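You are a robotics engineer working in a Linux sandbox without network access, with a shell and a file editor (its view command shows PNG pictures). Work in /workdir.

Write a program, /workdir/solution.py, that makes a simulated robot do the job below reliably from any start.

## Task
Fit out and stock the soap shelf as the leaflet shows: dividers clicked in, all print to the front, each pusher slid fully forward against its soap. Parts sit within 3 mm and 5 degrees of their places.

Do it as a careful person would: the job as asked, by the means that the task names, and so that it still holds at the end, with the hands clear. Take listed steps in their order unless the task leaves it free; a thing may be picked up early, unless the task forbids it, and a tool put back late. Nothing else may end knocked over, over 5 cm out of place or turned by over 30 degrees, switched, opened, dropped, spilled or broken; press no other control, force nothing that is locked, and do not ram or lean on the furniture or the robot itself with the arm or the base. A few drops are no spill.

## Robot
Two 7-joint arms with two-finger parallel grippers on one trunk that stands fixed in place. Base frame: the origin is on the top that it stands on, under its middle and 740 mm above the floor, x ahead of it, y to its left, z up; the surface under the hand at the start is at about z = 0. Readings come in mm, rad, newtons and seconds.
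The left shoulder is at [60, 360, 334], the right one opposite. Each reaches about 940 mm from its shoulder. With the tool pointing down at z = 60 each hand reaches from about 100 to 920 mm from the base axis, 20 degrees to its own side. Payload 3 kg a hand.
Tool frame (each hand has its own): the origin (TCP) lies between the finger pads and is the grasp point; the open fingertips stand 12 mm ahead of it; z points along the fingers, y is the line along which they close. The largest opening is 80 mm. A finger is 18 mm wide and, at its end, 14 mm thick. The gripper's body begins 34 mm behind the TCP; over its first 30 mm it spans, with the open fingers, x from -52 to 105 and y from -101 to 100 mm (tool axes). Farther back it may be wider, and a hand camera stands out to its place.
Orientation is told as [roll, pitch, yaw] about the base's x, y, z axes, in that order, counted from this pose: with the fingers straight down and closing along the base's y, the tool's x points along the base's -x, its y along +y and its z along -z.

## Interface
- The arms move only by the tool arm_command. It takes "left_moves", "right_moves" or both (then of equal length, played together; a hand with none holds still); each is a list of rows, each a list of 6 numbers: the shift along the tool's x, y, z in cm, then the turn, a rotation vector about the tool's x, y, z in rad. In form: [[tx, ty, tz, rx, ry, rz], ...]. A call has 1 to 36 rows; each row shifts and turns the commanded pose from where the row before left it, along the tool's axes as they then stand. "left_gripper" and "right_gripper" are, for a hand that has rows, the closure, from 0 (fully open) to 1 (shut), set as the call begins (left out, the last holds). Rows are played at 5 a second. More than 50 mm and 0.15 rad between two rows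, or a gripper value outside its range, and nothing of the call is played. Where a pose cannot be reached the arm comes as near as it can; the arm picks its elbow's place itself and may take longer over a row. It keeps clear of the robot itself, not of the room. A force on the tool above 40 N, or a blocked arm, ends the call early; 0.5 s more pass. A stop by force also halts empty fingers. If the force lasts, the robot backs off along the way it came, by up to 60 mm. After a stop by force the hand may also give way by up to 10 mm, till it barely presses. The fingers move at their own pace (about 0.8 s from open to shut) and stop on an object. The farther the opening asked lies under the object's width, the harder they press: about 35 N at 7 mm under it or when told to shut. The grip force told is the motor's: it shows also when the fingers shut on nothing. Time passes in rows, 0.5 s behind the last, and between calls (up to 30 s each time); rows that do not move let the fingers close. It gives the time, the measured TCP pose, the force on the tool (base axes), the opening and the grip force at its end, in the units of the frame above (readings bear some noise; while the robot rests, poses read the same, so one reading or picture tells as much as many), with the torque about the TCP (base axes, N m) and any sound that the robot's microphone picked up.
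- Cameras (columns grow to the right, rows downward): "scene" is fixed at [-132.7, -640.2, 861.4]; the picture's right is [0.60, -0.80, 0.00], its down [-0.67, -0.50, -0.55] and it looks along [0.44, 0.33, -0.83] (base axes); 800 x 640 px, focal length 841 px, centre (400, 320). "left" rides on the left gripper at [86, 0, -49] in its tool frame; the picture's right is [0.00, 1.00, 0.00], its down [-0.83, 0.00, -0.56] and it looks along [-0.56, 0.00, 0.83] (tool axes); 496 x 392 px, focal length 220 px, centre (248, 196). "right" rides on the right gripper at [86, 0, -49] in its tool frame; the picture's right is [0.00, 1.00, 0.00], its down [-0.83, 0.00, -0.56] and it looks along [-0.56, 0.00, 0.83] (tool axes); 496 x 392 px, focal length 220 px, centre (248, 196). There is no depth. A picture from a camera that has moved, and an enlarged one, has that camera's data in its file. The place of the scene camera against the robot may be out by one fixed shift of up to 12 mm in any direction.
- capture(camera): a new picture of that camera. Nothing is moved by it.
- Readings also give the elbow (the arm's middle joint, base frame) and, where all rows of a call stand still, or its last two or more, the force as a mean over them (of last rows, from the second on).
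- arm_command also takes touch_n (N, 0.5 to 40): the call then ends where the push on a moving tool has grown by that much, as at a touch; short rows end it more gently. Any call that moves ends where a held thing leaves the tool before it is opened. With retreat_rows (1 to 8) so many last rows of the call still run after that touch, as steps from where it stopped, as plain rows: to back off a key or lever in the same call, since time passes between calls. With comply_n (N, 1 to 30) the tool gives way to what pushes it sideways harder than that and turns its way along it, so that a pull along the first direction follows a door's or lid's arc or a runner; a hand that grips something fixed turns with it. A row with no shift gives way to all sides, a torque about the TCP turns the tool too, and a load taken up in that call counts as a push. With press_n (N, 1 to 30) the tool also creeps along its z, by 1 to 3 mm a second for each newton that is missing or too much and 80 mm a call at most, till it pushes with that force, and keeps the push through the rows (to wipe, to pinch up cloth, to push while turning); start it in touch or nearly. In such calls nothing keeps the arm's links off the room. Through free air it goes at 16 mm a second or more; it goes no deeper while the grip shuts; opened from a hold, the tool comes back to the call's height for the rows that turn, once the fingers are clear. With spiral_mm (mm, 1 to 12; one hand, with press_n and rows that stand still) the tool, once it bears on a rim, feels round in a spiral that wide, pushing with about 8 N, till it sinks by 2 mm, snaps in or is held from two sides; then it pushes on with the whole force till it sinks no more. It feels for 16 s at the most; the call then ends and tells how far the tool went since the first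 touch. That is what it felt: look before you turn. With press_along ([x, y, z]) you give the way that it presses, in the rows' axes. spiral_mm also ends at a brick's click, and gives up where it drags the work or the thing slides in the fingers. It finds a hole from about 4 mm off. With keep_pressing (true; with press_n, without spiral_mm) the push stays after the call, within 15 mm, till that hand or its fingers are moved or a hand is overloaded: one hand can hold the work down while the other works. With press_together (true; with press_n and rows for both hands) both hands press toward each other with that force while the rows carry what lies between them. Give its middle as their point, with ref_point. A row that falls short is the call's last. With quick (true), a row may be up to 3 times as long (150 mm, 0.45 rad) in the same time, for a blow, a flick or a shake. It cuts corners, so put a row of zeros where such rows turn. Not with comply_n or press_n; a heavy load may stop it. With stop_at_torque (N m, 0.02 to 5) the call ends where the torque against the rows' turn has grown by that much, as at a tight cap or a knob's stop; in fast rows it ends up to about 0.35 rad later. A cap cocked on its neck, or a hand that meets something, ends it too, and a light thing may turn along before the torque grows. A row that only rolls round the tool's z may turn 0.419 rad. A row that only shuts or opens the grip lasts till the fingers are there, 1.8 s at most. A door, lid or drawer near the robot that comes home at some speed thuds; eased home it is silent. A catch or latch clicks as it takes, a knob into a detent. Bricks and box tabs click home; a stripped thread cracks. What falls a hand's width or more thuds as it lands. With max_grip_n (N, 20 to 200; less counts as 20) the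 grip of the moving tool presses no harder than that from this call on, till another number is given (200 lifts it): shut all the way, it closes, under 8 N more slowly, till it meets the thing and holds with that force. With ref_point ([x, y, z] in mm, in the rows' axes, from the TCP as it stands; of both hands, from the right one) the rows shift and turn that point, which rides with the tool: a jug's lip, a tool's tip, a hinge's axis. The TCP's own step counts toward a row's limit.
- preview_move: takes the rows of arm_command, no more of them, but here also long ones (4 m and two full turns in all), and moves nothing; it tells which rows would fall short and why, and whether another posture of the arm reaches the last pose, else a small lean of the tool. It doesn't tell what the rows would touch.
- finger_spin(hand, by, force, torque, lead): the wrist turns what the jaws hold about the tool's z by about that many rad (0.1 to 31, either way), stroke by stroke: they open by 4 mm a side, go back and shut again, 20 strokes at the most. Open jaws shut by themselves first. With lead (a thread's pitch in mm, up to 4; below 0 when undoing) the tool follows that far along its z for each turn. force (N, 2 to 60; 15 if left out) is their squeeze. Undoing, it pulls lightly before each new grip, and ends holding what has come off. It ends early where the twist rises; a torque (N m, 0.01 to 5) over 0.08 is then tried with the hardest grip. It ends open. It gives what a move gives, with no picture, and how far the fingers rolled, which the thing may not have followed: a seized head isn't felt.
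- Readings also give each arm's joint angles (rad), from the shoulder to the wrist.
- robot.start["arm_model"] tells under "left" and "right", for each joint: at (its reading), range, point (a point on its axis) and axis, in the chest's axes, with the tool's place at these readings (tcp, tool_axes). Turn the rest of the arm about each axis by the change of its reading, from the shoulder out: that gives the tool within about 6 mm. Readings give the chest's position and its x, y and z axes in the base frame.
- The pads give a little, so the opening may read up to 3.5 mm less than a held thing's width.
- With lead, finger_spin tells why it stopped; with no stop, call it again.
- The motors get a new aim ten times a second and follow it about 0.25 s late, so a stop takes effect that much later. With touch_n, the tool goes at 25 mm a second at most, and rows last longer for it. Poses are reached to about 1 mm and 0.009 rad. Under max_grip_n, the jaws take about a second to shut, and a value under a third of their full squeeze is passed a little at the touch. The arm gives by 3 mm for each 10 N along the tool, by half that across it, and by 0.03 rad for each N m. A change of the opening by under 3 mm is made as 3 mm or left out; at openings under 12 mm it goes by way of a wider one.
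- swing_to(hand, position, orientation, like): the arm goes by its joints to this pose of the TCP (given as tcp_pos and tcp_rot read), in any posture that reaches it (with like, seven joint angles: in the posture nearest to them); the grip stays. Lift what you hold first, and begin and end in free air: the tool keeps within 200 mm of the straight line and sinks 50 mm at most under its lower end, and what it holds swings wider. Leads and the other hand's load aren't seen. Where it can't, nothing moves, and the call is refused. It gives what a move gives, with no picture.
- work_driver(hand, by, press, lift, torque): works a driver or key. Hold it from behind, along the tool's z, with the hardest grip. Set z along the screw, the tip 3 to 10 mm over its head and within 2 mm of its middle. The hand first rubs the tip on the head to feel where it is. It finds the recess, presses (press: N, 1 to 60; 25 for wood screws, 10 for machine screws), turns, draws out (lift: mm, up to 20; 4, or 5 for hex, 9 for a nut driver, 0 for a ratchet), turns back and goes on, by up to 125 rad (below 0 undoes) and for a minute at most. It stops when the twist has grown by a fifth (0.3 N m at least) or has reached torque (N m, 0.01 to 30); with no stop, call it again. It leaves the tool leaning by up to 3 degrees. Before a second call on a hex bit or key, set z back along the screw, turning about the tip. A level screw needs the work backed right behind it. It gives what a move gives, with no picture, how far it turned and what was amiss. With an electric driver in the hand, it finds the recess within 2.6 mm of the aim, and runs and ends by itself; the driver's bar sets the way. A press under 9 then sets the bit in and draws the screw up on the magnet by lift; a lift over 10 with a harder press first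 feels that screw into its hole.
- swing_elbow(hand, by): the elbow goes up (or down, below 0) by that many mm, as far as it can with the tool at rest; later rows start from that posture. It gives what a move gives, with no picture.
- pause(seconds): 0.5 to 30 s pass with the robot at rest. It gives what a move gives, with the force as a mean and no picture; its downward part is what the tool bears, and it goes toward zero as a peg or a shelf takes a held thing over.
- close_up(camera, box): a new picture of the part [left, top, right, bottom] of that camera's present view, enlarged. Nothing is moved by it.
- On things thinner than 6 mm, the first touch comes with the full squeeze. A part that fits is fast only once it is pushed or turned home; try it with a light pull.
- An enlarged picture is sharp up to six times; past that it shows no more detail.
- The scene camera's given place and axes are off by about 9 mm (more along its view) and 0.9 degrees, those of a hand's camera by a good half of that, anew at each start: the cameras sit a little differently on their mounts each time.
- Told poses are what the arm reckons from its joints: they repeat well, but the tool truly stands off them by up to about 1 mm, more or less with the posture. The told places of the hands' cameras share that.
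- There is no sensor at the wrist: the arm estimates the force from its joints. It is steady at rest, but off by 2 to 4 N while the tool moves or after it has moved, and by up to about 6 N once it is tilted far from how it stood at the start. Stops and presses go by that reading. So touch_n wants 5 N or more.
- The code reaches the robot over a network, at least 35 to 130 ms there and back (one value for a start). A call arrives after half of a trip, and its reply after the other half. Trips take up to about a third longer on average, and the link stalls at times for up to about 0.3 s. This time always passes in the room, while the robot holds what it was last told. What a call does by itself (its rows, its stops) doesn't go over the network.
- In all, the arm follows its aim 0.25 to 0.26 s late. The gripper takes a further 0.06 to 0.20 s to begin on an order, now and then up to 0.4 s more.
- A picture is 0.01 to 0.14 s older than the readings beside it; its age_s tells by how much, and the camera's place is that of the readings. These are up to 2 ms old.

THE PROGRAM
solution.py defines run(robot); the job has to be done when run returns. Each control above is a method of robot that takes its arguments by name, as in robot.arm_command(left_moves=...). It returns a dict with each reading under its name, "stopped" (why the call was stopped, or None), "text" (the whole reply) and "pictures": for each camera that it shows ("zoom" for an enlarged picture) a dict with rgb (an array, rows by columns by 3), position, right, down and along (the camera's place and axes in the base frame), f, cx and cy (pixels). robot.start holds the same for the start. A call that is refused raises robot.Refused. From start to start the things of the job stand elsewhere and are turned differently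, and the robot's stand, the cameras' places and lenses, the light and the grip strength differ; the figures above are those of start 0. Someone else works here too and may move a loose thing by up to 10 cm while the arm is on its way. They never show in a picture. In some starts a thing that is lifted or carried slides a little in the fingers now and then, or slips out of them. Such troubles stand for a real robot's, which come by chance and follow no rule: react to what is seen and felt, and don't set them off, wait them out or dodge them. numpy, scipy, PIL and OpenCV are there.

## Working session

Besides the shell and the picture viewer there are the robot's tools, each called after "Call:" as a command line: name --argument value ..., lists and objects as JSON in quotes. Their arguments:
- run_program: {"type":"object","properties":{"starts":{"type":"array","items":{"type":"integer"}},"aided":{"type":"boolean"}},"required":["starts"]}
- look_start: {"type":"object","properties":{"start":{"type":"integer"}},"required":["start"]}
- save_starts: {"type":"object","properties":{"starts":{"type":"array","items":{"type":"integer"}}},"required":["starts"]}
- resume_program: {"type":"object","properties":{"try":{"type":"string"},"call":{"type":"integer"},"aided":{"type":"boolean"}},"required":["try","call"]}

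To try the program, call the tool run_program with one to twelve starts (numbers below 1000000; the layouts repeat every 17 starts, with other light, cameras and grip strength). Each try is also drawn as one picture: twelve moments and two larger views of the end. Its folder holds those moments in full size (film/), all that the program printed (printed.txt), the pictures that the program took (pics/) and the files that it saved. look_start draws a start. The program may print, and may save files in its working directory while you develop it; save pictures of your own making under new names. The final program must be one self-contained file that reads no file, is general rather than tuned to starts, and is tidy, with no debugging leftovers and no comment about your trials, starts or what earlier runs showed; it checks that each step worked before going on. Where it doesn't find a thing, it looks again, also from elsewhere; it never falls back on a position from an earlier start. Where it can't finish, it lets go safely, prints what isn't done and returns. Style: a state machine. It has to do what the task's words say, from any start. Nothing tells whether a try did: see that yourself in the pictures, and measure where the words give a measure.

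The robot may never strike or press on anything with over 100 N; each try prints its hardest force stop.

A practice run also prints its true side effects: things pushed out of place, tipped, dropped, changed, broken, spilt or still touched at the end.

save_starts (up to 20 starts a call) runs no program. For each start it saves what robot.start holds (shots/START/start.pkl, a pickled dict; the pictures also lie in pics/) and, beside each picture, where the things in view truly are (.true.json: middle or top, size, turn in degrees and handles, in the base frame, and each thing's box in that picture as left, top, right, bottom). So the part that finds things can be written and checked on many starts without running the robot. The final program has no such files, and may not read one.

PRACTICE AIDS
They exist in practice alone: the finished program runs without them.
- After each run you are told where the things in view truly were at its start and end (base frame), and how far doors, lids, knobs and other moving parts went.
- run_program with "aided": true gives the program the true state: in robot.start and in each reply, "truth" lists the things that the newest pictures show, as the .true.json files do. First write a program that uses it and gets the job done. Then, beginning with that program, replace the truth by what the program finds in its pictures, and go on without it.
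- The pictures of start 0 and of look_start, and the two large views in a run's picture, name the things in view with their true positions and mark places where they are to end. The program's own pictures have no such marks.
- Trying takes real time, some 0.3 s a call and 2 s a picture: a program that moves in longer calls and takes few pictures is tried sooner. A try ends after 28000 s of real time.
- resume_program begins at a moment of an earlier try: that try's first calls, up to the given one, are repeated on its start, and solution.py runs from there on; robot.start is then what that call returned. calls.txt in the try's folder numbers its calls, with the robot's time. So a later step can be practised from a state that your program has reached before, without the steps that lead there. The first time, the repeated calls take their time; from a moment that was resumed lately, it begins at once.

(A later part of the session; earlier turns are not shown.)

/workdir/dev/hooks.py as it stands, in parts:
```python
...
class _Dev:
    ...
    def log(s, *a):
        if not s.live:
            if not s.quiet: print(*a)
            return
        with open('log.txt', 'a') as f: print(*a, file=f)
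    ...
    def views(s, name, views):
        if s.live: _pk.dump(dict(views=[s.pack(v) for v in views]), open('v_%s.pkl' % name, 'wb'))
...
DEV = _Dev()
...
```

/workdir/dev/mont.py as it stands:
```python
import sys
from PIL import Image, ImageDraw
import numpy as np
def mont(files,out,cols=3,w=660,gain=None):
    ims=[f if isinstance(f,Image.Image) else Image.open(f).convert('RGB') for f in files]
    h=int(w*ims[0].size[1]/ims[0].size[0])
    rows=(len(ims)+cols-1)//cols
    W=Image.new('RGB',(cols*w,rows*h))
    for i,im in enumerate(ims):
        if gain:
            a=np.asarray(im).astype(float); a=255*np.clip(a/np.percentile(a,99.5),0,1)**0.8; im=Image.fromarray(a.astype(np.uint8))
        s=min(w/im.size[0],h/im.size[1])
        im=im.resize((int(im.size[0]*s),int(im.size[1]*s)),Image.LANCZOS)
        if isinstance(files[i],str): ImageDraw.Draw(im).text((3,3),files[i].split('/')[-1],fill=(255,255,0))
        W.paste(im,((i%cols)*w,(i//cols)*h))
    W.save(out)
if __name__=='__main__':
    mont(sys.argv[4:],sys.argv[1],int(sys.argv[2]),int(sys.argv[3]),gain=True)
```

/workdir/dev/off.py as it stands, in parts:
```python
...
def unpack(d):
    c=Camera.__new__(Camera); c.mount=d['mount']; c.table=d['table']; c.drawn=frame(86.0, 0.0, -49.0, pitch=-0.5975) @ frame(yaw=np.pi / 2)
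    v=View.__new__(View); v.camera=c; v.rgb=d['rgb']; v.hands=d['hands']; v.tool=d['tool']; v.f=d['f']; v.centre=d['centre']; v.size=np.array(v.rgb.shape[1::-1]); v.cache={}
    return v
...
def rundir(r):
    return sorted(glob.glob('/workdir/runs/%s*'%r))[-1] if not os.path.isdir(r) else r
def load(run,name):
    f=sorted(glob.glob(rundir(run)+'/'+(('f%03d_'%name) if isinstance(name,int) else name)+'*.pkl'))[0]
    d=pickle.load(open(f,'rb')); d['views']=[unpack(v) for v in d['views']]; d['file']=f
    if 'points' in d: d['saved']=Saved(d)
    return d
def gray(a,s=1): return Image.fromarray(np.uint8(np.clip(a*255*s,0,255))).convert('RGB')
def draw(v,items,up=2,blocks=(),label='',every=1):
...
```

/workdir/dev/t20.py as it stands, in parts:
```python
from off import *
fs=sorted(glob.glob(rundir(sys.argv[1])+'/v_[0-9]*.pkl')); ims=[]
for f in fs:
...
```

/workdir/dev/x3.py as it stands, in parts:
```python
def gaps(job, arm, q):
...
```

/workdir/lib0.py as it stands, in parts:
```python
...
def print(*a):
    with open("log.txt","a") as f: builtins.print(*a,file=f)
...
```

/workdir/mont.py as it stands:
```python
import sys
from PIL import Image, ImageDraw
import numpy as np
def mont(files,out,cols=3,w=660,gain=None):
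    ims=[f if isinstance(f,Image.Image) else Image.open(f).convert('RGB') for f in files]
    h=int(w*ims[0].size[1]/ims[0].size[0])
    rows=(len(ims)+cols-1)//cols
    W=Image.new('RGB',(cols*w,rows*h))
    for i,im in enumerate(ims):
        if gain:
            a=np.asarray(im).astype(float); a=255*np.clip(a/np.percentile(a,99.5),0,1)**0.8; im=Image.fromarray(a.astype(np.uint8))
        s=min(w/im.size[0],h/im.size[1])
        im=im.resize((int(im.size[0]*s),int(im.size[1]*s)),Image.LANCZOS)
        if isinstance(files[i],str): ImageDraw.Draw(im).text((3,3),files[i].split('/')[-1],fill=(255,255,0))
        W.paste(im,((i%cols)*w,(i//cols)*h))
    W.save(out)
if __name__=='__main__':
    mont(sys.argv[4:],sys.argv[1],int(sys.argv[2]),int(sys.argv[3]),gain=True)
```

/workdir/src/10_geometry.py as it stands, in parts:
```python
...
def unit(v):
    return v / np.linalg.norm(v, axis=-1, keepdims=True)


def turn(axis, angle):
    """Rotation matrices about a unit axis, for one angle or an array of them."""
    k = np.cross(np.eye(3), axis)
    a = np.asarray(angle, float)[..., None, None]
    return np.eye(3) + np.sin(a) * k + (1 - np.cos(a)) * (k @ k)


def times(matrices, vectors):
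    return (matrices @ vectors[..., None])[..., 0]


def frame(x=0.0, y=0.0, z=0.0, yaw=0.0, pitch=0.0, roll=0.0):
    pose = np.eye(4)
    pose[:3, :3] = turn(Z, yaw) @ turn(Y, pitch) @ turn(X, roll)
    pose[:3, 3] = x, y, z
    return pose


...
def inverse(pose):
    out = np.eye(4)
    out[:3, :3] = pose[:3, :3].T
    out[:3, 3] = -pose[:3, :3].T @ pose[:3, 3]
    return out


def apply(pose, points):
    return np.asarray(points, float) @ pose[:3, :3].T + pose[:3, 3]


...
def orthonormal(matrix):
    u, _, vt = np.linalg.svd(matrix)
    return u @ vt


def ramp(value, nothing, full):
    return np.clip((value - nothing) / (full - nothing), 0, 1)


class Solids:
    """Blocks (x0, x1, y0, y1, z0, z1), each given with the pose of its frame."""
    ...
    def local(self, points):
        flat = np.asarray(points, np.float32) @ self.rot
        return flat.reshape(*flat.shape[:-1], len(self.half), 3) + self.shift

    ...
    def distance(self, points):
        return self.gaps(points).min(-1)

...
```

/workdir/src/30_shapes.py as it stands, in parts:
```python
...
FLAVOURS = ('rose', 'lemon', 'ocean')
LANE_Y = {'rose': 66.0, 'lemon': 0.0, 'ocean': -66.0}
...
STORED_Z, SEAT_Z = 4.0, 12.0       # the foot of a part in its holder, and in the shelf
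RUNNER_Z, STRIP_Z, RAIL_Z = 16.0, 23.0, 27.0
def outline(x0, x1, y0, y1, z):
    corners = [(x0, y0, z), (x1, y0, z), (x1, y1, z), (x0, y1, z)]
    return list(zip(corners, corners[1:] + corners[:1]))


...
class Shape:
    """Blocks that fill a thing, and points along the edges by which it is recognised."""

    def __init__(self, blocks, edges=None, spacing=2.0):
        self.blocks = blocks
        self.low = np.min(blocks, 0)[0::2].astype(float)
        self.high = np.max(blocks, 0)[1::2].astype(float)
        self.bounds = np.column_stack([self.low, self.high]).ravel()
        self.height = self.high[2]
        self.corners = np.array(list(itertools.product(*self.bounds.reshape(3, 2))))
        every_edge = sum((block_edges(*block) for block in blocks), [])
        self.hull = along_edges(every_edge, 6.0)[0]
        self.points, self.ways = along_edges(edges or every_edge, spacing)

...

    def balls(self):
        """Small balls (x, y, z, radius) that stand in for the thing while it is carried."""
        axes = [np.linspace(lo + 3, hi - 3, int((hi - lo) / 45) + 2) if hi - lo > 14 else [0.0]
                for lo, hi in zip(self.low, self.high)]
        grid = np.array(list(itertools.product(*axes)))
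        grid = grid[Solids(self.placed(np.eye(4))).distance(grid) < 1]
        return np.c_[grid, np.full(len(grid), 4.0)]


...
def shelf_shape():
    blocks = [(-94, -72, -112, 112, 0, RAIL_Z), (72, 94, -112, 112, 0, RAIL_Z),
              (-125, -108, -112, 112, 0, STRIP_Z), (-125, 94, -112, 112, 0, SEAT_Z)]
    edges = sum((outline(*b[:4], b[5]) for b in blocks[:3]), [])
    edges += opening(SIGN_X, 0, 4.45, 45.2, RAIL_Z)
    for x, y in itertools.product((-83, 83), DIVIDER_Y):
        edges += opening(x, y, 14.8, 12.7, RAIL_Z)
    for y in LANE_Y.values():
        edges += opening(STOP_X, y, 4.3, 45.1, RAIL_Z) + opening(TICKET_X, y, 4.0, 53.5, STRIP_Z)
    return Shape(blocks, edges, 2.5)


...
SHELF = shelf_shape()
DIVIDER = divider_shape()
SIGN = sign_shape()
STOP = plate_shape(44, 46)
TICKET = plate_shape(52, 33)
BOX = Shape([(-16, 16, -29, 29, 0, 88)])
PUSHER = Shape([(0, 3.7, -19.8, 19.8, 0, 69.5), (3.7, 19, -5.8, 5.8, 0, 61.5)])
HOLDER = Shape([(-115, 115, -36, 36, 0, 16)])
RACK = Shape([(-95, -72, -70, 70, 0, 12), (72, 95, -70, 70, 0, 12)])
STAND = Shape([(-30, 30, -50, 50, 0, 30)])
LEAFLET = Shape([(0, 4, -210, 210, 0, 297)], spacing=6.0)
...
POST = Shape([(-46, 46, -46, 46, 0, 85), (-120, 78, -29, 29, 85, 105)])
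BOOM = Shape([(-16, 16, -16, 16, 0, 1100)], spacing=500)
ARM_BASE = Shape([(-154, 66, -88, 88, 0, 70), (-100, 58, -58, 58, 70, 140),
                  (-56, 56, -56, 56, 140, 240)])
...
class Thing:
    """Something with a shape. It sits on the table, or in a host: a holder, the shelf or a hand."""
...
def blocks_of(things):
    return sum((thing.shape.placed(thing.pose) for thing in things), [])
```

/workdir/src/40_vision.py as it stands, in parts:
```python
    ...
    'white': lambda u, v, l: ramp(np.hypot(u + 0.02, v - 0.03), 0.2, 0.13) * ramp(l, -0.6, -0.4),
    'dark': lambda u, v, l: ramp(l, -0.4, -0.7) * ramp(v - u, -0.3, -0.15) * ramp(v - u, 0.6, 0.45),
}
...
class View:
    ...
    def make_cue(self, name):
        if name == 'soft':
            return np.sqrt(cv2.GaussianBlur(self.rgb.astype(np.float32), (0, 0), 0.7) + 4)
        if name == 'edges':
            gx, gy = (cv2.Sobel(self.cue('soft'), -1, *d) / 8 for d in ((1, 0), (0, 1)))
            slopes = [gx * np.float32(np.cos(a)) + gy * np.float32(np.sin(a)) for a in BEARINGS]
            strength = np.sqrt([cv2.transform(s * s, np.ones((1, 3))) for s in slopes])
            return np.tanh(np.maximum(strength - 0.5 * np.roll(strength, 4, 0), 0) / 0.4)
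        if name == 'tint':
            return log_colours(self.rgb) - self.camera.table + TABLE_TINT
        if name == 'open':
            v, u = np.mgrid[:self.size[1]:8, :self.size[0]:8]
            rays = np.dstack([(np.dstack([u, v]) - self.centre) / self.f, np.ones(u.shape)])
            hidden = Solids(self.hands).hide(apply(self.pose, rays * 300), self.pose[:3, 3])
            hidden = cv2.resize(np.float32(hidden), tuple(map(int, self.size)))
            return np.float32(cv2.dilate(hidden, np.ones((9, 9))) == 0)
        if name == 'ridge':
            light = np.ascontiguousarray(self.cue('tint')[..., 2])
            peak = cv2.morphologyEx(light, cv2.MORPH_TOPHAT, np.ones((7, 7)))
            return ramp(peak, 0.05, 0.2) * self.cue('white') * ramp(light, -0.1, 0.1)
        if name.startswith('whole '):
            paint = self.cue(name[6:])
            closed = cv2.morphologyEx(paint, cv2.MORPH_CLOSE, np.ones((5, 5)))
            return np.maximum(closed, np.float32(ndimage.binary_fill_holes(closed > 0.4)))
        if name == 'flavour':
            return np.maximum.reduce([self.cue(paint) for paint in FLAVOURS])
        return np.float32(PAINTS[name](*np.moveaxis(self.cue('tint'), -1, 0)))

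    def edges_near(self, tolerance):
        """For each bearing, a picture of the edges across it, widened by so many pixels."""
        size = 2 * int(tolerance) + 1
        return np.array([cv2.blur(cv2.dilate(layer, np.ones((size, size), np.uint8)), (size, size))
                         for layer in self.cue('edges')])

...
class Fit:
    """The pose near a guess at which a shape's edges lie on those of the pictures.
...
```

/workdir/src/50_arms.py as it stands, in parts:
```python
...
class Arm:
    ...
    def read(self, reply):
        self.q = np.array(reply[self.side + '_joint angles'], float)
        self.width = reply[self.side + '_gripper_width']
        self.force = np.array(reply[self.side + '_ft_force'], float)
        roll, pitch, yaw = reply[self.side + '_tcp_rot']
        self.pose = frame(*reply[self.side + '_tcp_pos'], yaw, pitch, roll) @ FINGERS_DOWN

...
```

View /workdir/v/a.png

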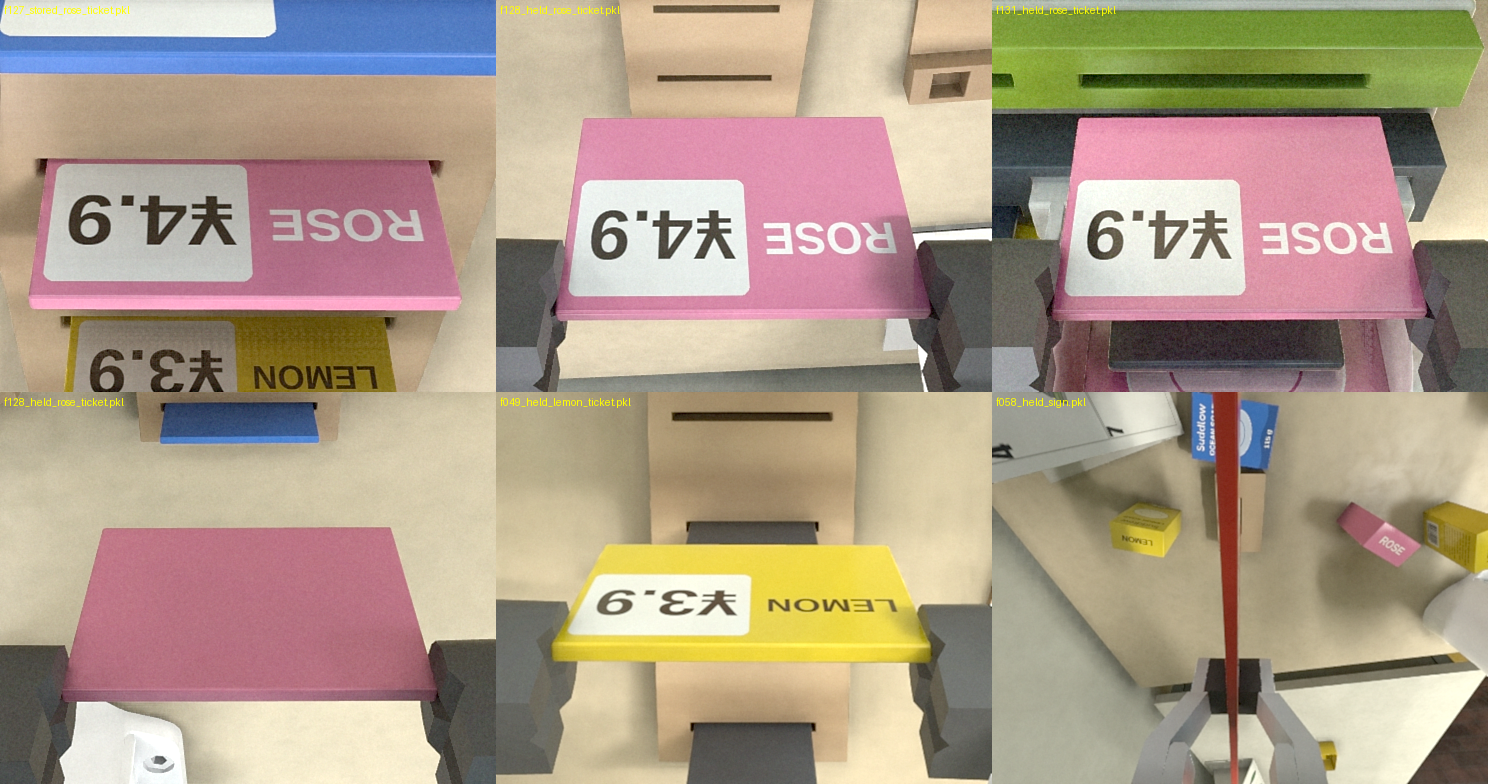

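```bash
cd /workdir/dev; cat > t22.py <<'E'
from off import *
ims=[]
for a in sys.argv[2:]:
    k,i,cue=a.split(':')
    f=glob.glob(rundir(sys.argv[1])+'/v_%s*.pkl'%k)[0]
    v=[unpack(v) for v in pickle.load(open(f,'rb'))['views']][int(i)]
    t=v.cue('tint')
    ims+= [draw(v,[],1,(),a), gray(v.cue(cue)), gray((t[...,2]+1.5)/2)]
mont(ims,'/workdir/v/a.png',3,460)
E
python3 t22.py 023 04:0:white 05:1:dark 11:2:dark
```

```text
(no output)
```

View /workdir/v/a.png

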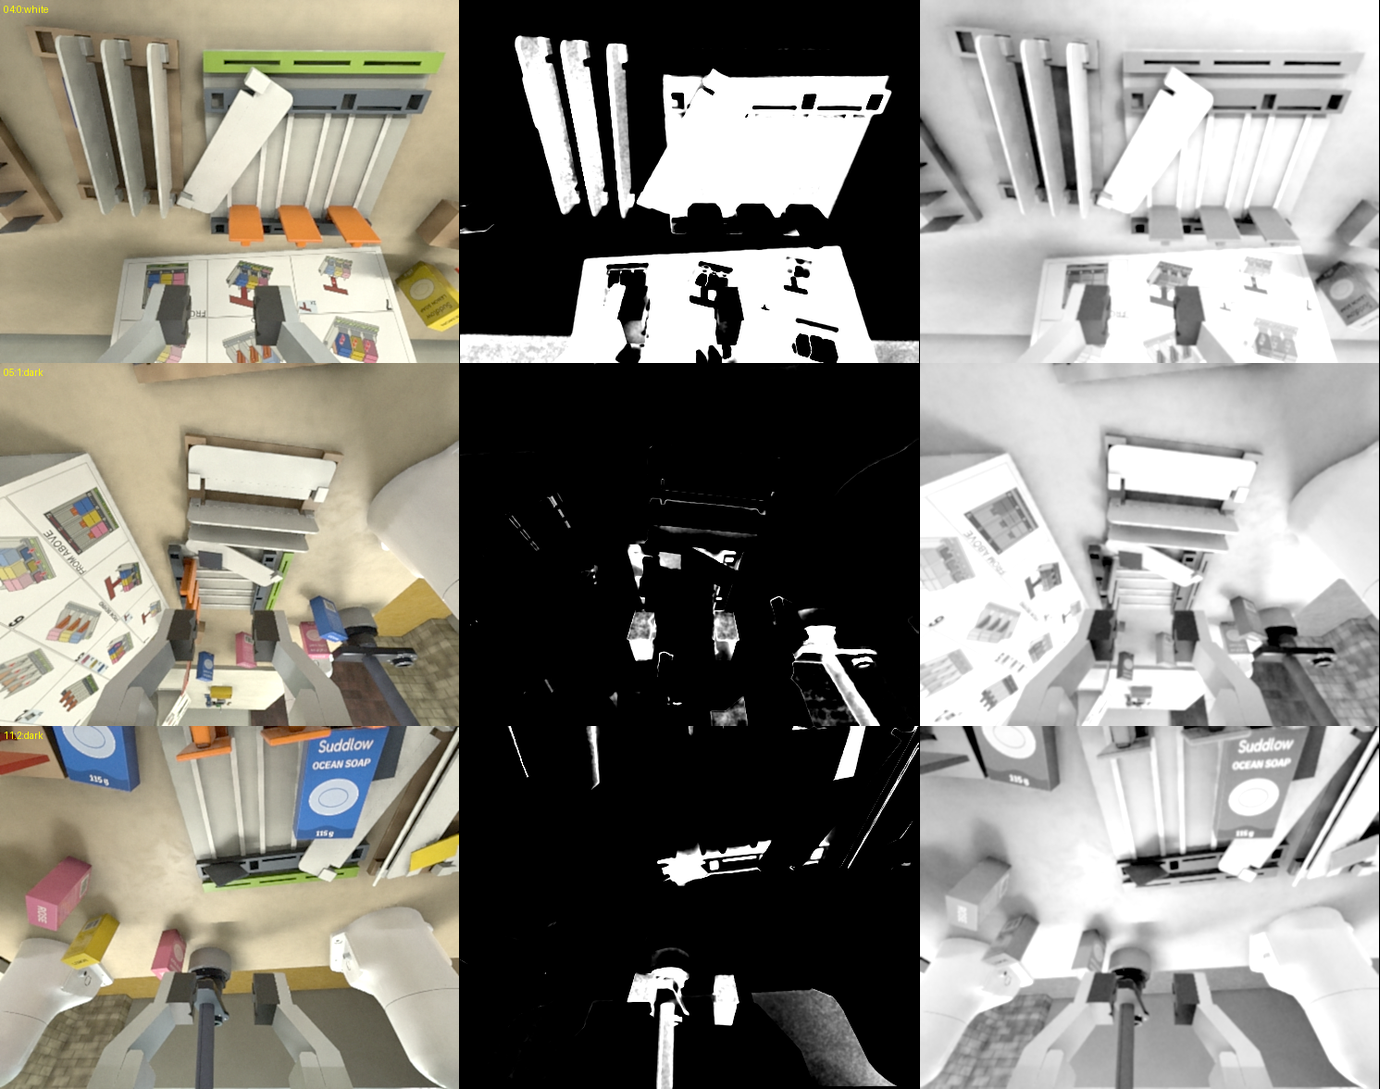

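```bash
cd /workdir/dev; python3 - <<'E'
import pickle
d=pickle.load(open('../runs/023_start2/k_04_divider.pkl','rb'))
t=d['truth']; print(type(t)); 
for k in (t if isinstance(t,list) else t.items()): print(str(k)[:420]); 
E
```

```text
<class 'list'>
{'name': 'front stop', 'centre': [344.0, -533.0, 27.0], 'size': [44.0, 3.0, 46.0], 'yaw': -83.0, 'tilt': 0, 'foot_top_z': [4.0, 50.0]}
{'name': 'rose soap ticket', 'centre': [265.0, -541.0, 21.0], 'size': [52.0, 3.0, 33.0], 'yaw': -83.0, 'tilt': 0, 'foot_top_z': [4.0, 37.0]}
{'name': 'rose soap box', 'centre': [271.0, 154.0, 44.0], 'size': [58.0, 32.0, 88.0], 'yaw': 141.0, 'tilt': 0, 'foot_top_z': [0.0, 88.0]}
{'name': 'rose soap box', 'centre': [92.0, 58.0, 44.0], 'size': [58.0, 32.0, 88.0], 'yaw': 6.0, 'tilt': 0, 'foot_top_z': [0.0, 88.0]}
{'name': 'front stop', 'centre': [384.0, -528.0, 27.0], 'size': [44.0, 3.0, 46.0], 'yaw': -83.0, 'tilt': 0, 'foot_top_z': [4.0, 50.0]}
{'name': 'lemon soap ticket', 'centre': [305.0, -538.0, 21.0], 'size': [52.0, 3.0, 33.0], 'yaw': -83.0, 'tilt': 0, 'foot_top_z': [4.0, 37.0]}
{'name': 'lemon soap box', 'centre': [550.0, 92.0, 44.0], 'size': [58.0, 32.0, 88.0], 'yaw': -23.0, 'tilt': 0, 'foot_top_z': [0.0, 88.0]}
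{'name': 'lemon soap box', 'centre': [159.0, 181.0, 44.0], 'size': [58.0, 32.0, 88.0], 'yaw': -73.0, 'tilt': 0, 'foot_top_z': [0.0, 88.0]}
{'name': 'front stop', 'centre': [424.0, -523.0, 27.0], 'size': [44.0, 3.0, 46.0], 'yaw': -83.0, 'tilt': 0, 'foot_top_z': [4.0, 50.0]}
{'name': 'ocean soap ticket', 'centre': [276.0, -397.0, 5.0], 'size': [52.0, 3.0, 33.0], 'yaw': 176.0, 'tilt': 90, 'foot_top_z': [4.0, 6.0]}
{'name': 'ocean soap box', 'centre': [102.0, -69.0, 44.0], 'size': [58.0, 32.0, 88.0], 'yaw': 146.0, 'tilt': 0, 'foot_top_z': [0.0, 88.0]}
{'name': 'offer sign', 'centre': [435.0, 105.0, 82.0], 'size': [200.0, 4.0, 155.0], 'yaw': -101.0, 'tilt': 1, 'foot_top_z': [4.0, 159.0]}
{'name': 'divider', 'centre': [310.0, -310.0, 30.0], 'size': [12.0, 180.0, 52.0], 'yaw': -95.0, 'tilt': 0, 'foot_top_z': [4.0, 56.0]}
{'name': 'divider', 'centre': [308.0, -346.0, 30.0], 'size': [12.0, 180.0, 52.0], 'yaw': -94.0, 'tilt': 0, 'foot_top_z': [4.0, 56.0]}
{'name': 'divider', 'centre': [305.0, -381.0, 30.0], 'size': [12.0, 180.0, 52.0], 'yaw': -94.0, 'tilt': 0, 'foot_top_z': [4.0, 56.0]}
{'name': 'divider', 'centre': [328.0, -239.0, 24.0], 'size': [12.0, 180.0, 52.0], 'yaw': 18.0, 'tilt': 96, 'foot_top_z': [7.0, 41.0]}
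```

```bash
cd /workdir/dev; cat > t23.py <<'E'
from off import *
d=load('023',1); print(d['file'])
ims=[]
for n in (2,4):
    d=load('023',n); v=d['views'][0]
    E=[]
    for z in (12,): E+=outline(-72,72,-112,112,z)+outline(-125,-94,-112,112,z)
    for y in LANE_Y.values():
        for s in (-20,20): E+=outline(-72,72,y+s-3,y+s+3,16)
    E+=outline(-125,94,-112,112,0)
    S=Shape([(-125,94,-112,112,0,12),(-94, -72, -112, 112, 0, RAIL_Z), (72, 94, -112, 112, 0, RAIL_Z),(-125, -108, -112, 112, 0, STRIP_Z)],E,6)
    ims.append(draw(v,[(S,d['pose'])],2))
mont(ims,'/workdir/v/a.png',2,900)
E
sed -i "s/'023'/'021_start2'/g" t23.py; python3 t23.py
```

```text
/workdir/runs/021_start22/f001_calibrate.pkl
```

View /workdir/v/a.png

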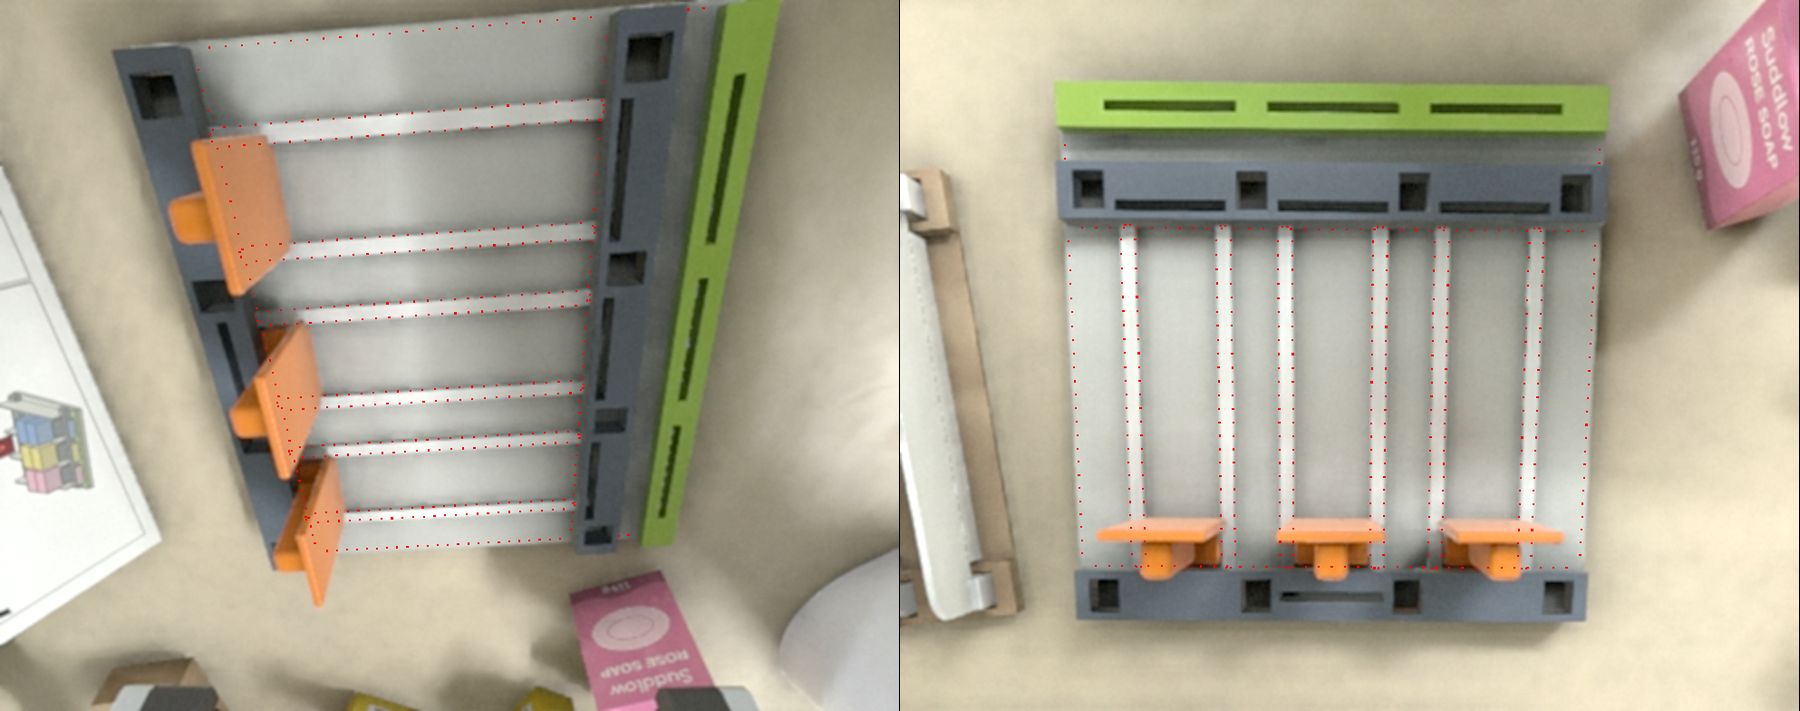

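```bash
cd /workdir; cp -r src /workdir/v/src_ctx2; python3 - <<'E'
import re
p='dev/off.py'; s=open(p).read()
s=s.replace("""    return sorted(glob.glob('/workdir/runs/%s*'%r))[-1] if not os.path.isdir(r) else r""","""    if os.path.isdir('/workdir/runs/'+r): return '/workdir/runs/'+r
    return sorted(glob.glob('/workdir/runs/%s*'%r))[-1] if not os.path.isdir(r) else r""")
open(p,'w').write(s)

p='src/30_shapes.py'; s=open(p).read()
s=s.replace('''    def __init__(self, blocks, edges=None, spacing=2.0):
        self.blocks = blocks
''','''    def __init__(self, blocks, edges=None, spacing=2.0):
        self.blocks = blocks
''')
s=s.replace('''    def balls(self):
        """Small balls''','''    @functools.cached_property
    def skin(self):
        """Points spread over the faces, and the outward normals scaled by the area of each."""
        pitch, points, normals = np.sqrt(np.sort(self.high - self.low)[1:].prod()) / 8, [], []
        for block, axis, side in itertools.product(self.blocks, range(3), (0, 1)):
            limits = np.reshape(block, (3, 2))
            counts = np.ceil(np.diff(limits)[:, 0] / pitch).astype(int)
            counts[axis] = 1
            axes = [np.linspace(*limits[k], 2 * counts[k] + 1)[1::2] for k in range(3)]
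            axes[axis] = [limits[axis, side]]
            area = np.delete(np.diff(limits)[:, 0] / counts, axis).prod()
            points += itertools.product(*axes)
            normals += [np.eye(3)[axis] * area * (2 * side - 1)] * counts.prod()
        return np.float32(points), np.float32(normals)

    def balls(self):
        """Small balls''')
s=s.replace('''              (-125, -108, -112, 112, 0, STRIP_Z), (-125, 94, -112, 112, 0, SEAT_Z)]
''','''              (-125, -108, -112, 112, 0, STRIP_Z), (-125, 94, -114, 114, 0, SEAT_Z)]
    blocks += [(-72, 72, y + side - 3, y + side + 3, 0, RUNNER_Z)
               for y in LANE_Y.values() for side in (-20, 20)]
''')
s=s.replace("RACK = Shape([(-95, -72, -70, 70, 0, 12), (72, 95, -70, 70, 0, 12)])","RACK = Shape([(-95, -72, -70, 70, 0, 12), (72, 95, -70, 70, 0, 12), (-72, 72, -70, 70, 0, STORED_Z)])")
s=s.replace("        self.height = self.high[2]\n","        self.height, self.middle = self.high[2], (self.low + self.high) / 2\n")
open(p,'w').write(s)

p='src/40_vision.py'; s=open(p).read()
s=s.replace("""    'dark': lambda""","""    'slate': lambda u, v, l: ramp(l, -0.15, -0.35) * ramp(v - u, -0.15, -0.05) * ramp(v - u, 0.6, 0.45),
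    'dark': lambda""")
s=s.replace('''        if name.startswith('whole '):''','''        if name == 'patches':
            slope = sum(cv2.Sobel(self.cue('soft'), -1, *d) ** 2 for d in ((1, 0), (0, 1))).sum(2)
            return ndimage.label(slope < max(2.5, 7 * np.median(slope)))[0]
        if name.startswith('whole '):''')
s=s.replace('''    def edges_near(self''','''    def render(self, blocks):
        """For each pixel the depth of the nearest of the blocks, and its number (-1 for none)."""
        depth, number = np.full(self.size[::-1], 1e4, np.float32), np.full(self.size[::-1], -1)
        for k, (pose, block) in enumerate(blocks):
            seat = inverse(self.pose) @ pose
            corners = apply(seat, list(itertools.product(*np.reshape(block, (3, 2)))))
            pixels = corners[:, :2] / np.maximum(corners[:, 2:], 1) * self.f + self.centre
            (u0, v0), (u1, v1) = np.clip([pixels.min(0), pixels.max(0) + 2], 0, self.size).astype(int)
            if corners[:, 2].max() > 1 and u0 < u1 and v0 < v1:
                u, v = ((np.arange(a, b, dtype=np.float32) - np.float32(c)) / np.float32(self.f)
                        for a, b, c in zip((u0, v0), (u1, v1), self.centre))
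                enter, leave = 0, depth[v0:v1, u0:u1]
                for axis, eye, limits in zip(np.float32(seat[:3, :3].T), inverse(seat)[:3, 3],
                                             np.reshape(block, (3, 2))):
                    ray = axis[0] * u + axis[1] * v[:, None] + (axis[2] + np.float32(1e-6))
                    a, b = (np.float32(limit - eye) / ray for limit in limits)
                    enter, leave = np.maximum(enter, np.minimum(a, b)), np.minimum(leave, np.maximum(a, b))
                hit = enter < leave
                depth[v0:v1, u0:u1][hit], number[v0:v1, u0:u1][hit] = enter[hit], k
        return depth, number

    def edges_near(self''')
open(p,'w').write(s)
E
cat > src/45_fallen.py <<'E'


def paints_of(thing):
    """The paints that a thing shows, its own first."""
    return {DIVIDER: ['white', 'slate'], STOP: ['slate', 'white'], SIGN: ['red', 'white', 'rose'],
            BOX: [thing.flavour, 'white', 'slate'], TICKET: [thing.flavour, 'white'],
            PUSHER: ['orange', 'red']}.get(thing.shape, ['white', 'slate'])


class Hunt:
    """The search for a part in any pose, by the patches of its paint that nothing else explains."""

    def __init__(self, views, part, things):
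        self.views, self.shape = views, part.shape
        self.blocks = blocks_of(things)
        self.maps = [self.votes(view, part, things) for view in views]

    def votes(self, view, part, things):
        """Pictures of the known things' depth, and of what speaks for (+1) or against the part."""
        paint, owners = paints_of(part)[0], [t for t in things for _ in t.shape.blocks]
        depth, number = view.render(self.blocks + view.hands)
        alike = np.array([paint in paints_of(t) for t in owners] + [True] * len(view.hands) + [False])
        printed = np.array([t.shape is LEAFLET or t.shape is BOX and t.flavour == paint for t in owners]
                           + [False] * (len(view.hands) + 1))
        patches = view.cue('patches')
        counts = np.zeros((patches.max() + 1, len(alike)))
        np.add.at(counts, (patches, number), 1)
        explained = (counts * alike).max(1) > 0.75 * counts.sum(1)
        nearest = ndimage.distance_transform_edt(patches == 0, return_indices=True)[1]
        news = np.float32(~explained[patches[tuple(nearest)]] & ~printed[number])
        own = view.cue(paint)
        if part.shape in (BOX, TICKET, SIGN):
            print_on_it = cv2.dilate(own * news, np.ones((15, 15), np.uint8)) * view.cue('white')
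            own = np.maximum(view.cue('whole ' + paint), print_on_it)
        return cv2.erode(depth, np.ones((3, 3), np.uint8)), own * (1 + 1.2 * news) - 1.2

    def lookup(self, k, local, votes):
        """The votes at points in a camera's frame, and whether the points are in sight."""
        view, z = self.views[k], np.maximum(local[..., 2], 1)
        u, v = ((local[..., j] * np.float32(view.f) / z + np.float32(view.centre[j] + 0.5)) for j in (0, 1))
        inside = (u > 0) & (u < view.size[0]) & (v > 0) & (v < view.size[1])
        pixel = np.int32(v * inside) * view.size[0] + np.int32(u * inside)
        return votes.ravel()[pixel], inside & (z < self.maps[k][0].ravel()[pixel] + 3)

    def blurred(self, width, around):
        """The pictures of the votes, smoothed over so many mm at that point."""
        return [cv2.GaussianBlur(votes, (0, 0), np.clip(
                    width * view.f / np.linalg.norm(around - view.pose[:3, 3]), 0.5, 12))
                for view, (_, votes) in zip(self.views, self.maps)]

    def seeds(self, around, reach, count):
        """The points in space that most of the views speak for."""
        grid = np.mgrid[-reach:reach:7, -reach:reach:7, 2:120:9].reshape(3, -1).T + around * (1, 1, 0)
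        total, seen = np.zeros((2, len(grid)))
        for k, votes in enumerate(self.blurred(5, around)):
            vote, sight = self.lookup(k, np.float32(apply(inverse(self.views[k].pose), grid)), votes)
            total, seen = total + vote * sight, seen + sight
        worth, found = total / (seen + 1), []
        for _ in range(count):
            best = grid[worth.argmax()]
            found.append(best)
            worth[np.linalg.norm(grid - best, axis=1) < 28] = -9
        return np.array(found)

    def worth(self, rots, middles, blurred, solids):
        """How much the votes speak for each pose, less for sinking into things or floating."""
        points, normals = self.shape.skin
        points, total = points - np.float32(self.shape.middle), 0
        for k, votes in enumerate(blurred):
            seat = np.float32(inverse(self.views[k].pose))
            turned, shifts = (seat[:3, :3] @ rots).swapaxes(1, 2), np.float32(apply(seat, middles))
            area = np.maximum(-times(turned, unit(shifts)) @ normals.T, 0)
            vote, sight = self.lookup(k, points @ turned + shifts[:, None], votes)
            total += (area * vote * sight).sum(1)
        outer = np.r_[points[::6], np.float32(self.shape.corners - self.shape.middle) * 0.9]
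        outer = outer @ rots.swapaxes(1, 2) + middles[:, None]
        gap = np.minimum(solids.distance(outer), outer[..., 2])
        return (total / len(blurred) / (abs(normals).sum(0).max() / 2)
                - 0.1 * np.maximum(-gap, 0).mean(1) - 0.01 * np.maximum(gap.min(1) - 5, 0))

    def run(self, around, reach):
        """The likeliest fit and its worth."""
        random, size = np.random.default_rng(0), np.linalg.norm(self.shape.high - self.shape.low)
        seeds = self.seeds(around, reach, 4)
        near = Solids(self.blocks).gaps(seeds).min(0) < size
        solids = Solids([block for block, k in zip(self.blocks, near) if k] + [(frame(z=-99), (0, 1) * 3)])
        square = Rotation.create_group('O').as_matrix()[random.integers(24, size=1600)]
        rots = np.float32(np.r_[turn(Z, random.uniform(0, 7, 1600)) @ square,
                                Rotation.random(800, random_state=0).as_matrix()])
        middles = np.float32(seeds.repeat(600, 0)[random.permutation(2400)]
                             + random.normal(0, size / 8, (2400, 3)) * (1, 1, 0.3))
        for scale, keep, brood in ((1, 60, 30), (0.8, 60, 30), (0.6, 40, 40), (0.45, 30, 50), (0.3, 20, 60),
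                                   (0.2, 12, 80), (0.15, 8, 100), (0.1, 6, 100), (0.05, 5, 100), (0.03, 5, 100)):
            blurred = self.blurred(4 * scale, seeds[0])
            worth = self.worth(rots, middles, blurred, solids)
            best = np.argsort(-worth)[:keep]
            rots, middles = rots[best].repeat(brood, 0), middles[best].repeat(brood, 0)
            noise = random.normal(0, scale, (len(rots), 6)) * (random.random((len(rots), 6)) < 0.5)
            noise[::brood] = 0
            rots = np.float32(Rotation.from_rotvec(noise[:, 3:] * 0.35).as_matrix()) @ rots
            middles = middles + np.float32(noise[:, :3] * size / 7)
            worth = self.worth(rots, middles, blurred, solids).reshape(keep, brood)
            best = worth.argmax(1) + brood * np.arange(keep)
            rots, middles, worth = rots[best], middles[best], worth.max(1)
        found = []
        for rot, middle, score in zip(rots, middles, worth):
            pose = np.eye(4)
            pose[:3, :3], pose[:3, 3] = orthonormal(np.float64(rot)), middle - rot @ self.shape.middle
            fit = Fit(self.views, self.shape, pose, (4, 4, 4, 0.12, 0.12, 0.12), self.blocks, self.shape.middle)
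            found.append((score, fit))
        DEV.log('   hunt', [(round(float(s), 2), round(float(f.support), 2)) for s, f in found])  # dev
        return max(found, key=lambda entry: entry[0] + entry[1].support)
E
cd dev; cat > t24.py <<'E'
from off import *
SH={'divider':DIVIDER,'front_stop':STOP,'sign':SIGN,'ticket':TICKET,'soap':BOX,'shelf':SHELF,'rack':RACK,'holder':HOLDER,'stand':STAND,'leaflet':LEAFLET,'pusher':PUSHER,'post':POST,'boom':BOOM,'base':ARM_BASE,'stop':STOP}
def mk(name,pose,blocks=None):
    name=name.replace('_',' '); sh=SH.get(name.split()[-1]) or Shape(blocks,spacing=500)
    return Thing(name,sh,pose,None,name.split()[0] if name.split()[0] in FLAVOURS else None)
extra=[]; ims=[]; only=sys.argv[2:]
store=rundir(sys.argv[1])+'/found.pkl'; F=pickle.load(open(store,'rb')) if os.path.exists(store) else {}
for f in sorted(glob.glob(rundir(sys.argv[1])+'/v_[0-9]*.pkl')):
    key=os.path.basename(f)[2:4]; name=os.path.basename(f)[5:-4]
    if only and key not in only:
        if key in F: extra.append(mk(name,F[key]))
        continue
    vs=[unpack(v) for v in pickle.load(open(f,'rb'))['views']]; k=pickle.load(open(f.replace('v_','k_'),'rb'))
    things=[mk(n,p,b) for n,fl,p,b in k['things']]+extra; part=mk(name,None)
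    t0=time.time(); h=Hunt(vs,part,things); t1=time.time(); s,fit=h.run(k['at'],200)
    c=apply(fit.pose,part.shape.middle); tr=min([t for t in k['truth'] if t['name'].split()[0] in name.split('_')+['offer'] and (('ticket' in t['name'])==('ticket' in name))],key=lambda t:np.linalg.norm(c-t['centre']))
    print(key,name,'%.1fs %.1fs'%(t1-t0,time.time()-t1),'score %.2f sup %.2f'%(s,fit.support),'err',c-tr['centre'],'tilt %.0f'%np.degrees(np.arccos(fit.pose[2,2])),tr['tilt'],flush=True)
    F[key]=fit.pose; extra.append(mk(name,fit.pose))
    for i in (range(len(vs)) if len(only)==1 else [0]): ims+=[draw(vs[i],[(part.shape,fit.pose)],1,h.blocks,key),gray((h.maps[i][1]+1.2)/2.2)]
pickle.dump(F,open(store,'wb')); mont(ims,'/workdir/v/a.png',4 if len(ims)<13 else 6,400 if len(ims)<13 else 300)
E
python3 t24.py 023
```

```text
   hunt [(0.41, 0.9), (0.41, 0.9), (0.41, 0.9), (0.41, 0.9), (0.41, 0.9)]
00 lemon_soap 0.2s 1.1s score 0.41 sup 0.90 err [0.09 0.01 0.82] tilt 180 0
   hunt [(0.27, 0.34), (0.26, 0.21), (0.26, 0.36), (0.25, 0.23), (0.25, 0.22)]
01 divider 0.1s 1.3s score 0.26 sup 0.36 err [-176.71    9.45   75.35] tilt 81 0
   hunt [(0.17, 0.96), (0.13, 0.94), (0.13, 0.52), (0.13, 0.57), (0.12, 0.62)]
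02 ocean_ticket 0.1s 0.6s score 0.17 sup 0.96 err [ 0.44 -0.59  1.71] tilt 87 90
   hunt [(0.17, 0.81), (0.17, 0.83), (0.17, 0.58), (0.16, 0.54), (0.16, 0.69)]
03 rose_ticket 0.2s 0.9s score 0.17 sup 0.83 err [-1.32  0.38  1.77] tilt 4 0
   hunt [(0.87, 0.91), (0.87, 0.91), (0.87, 0.91), (0.86, 0.65), (0.86, 0.91)]
04 divider 0.1s 1.5s score 0.87 sup 0.91 err [-0.59  0.7   0.86] tilt 95 96
   hunt [(0.61, 0.92), (0.61, 0.92), (0.61, 0.9), (0.61, 0.92), (0.6, 0.93)]
05 front_stop 0.1s 0.8s score 0.61 sup 0.92 err [ 1.54  0.71 -0.91] tilt 93 88
   hunt [(0.75, 0.91), (0.75, 0.91), (0.75, 0.91), (0.75, 0.91), (0.75, 0.91)]
06 rose_soap 0.1s 0.8s score 0.75 sup 0.91 err [-0.39 -0.06  0.79] tilt 180 0
   hunt [(0.92, 0.9), (0.92, 0.9), (0.92, 0.9), (0.91, 0.9), (0.92, 0.91)]
07 ocean_soap 0.2s 1.2s score 0.92 sup 0.91 err [-0.35  0.41  0.79] tilt 90 90
   hunt [(0.84, 0.96), (0.84, 0.96), (0.84, 0.96), (0.84, 0.96), (0.84, 0.96)]
08 rose_soap 0.2s 1.0s score 0.84 sup 0.96 err [-0.35  0.1   0.73] tilt 0 0
   hunt [(0.87, 0.97), (0.86, 0.97), (0.86, 0.98), (0.85, 0.97), (0.85, 0.97)]
09 ocean_soap 0.2s 1.1s score 0.87 sup 0.97 err [ 0.36 -0.36  1.28] tilt 95 94
   hunt [(0.84, 0.94), (0.84, 0.94), (0.84, 0.94), (0.84, 0.93), (0.84, 0.94)]
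10 lemon_ticket 0.1s 0.6s score 0.84 sup 0.94 err [ 0.11 -0.29 -0.67] tilt 90 89
   hunt [(0.21, 0.77), (0.21, 0.8), (0.21, 0.79), (0.2, 0.75), (0.2, 0.76)]
11 front_stop 0.2s 1.0s score 0.21 sup 0.80 err [0.43 0.02 0.46] tilt 155 28
   hunt [(-0.1, 0.71), (-0.11, 0.72), (-0.11, 0.81), (-0.11, 0.63), (-0.11, 0.71)]
12 front_stop 0.2s 0.8s score -0.11 sup 0.81 err [-114.26    3.83  -24.24] tilt 92 0
   hunt [(0.5, 0.86), (0.5, 0.86), (0.49, 0.86), (0.46, 0.39), (0.44, 0.39)]
13 sign 0.2s 1.5s score 0.50 sup 0.86 err [1.81 0.77 0.16] tilt 116 115
```

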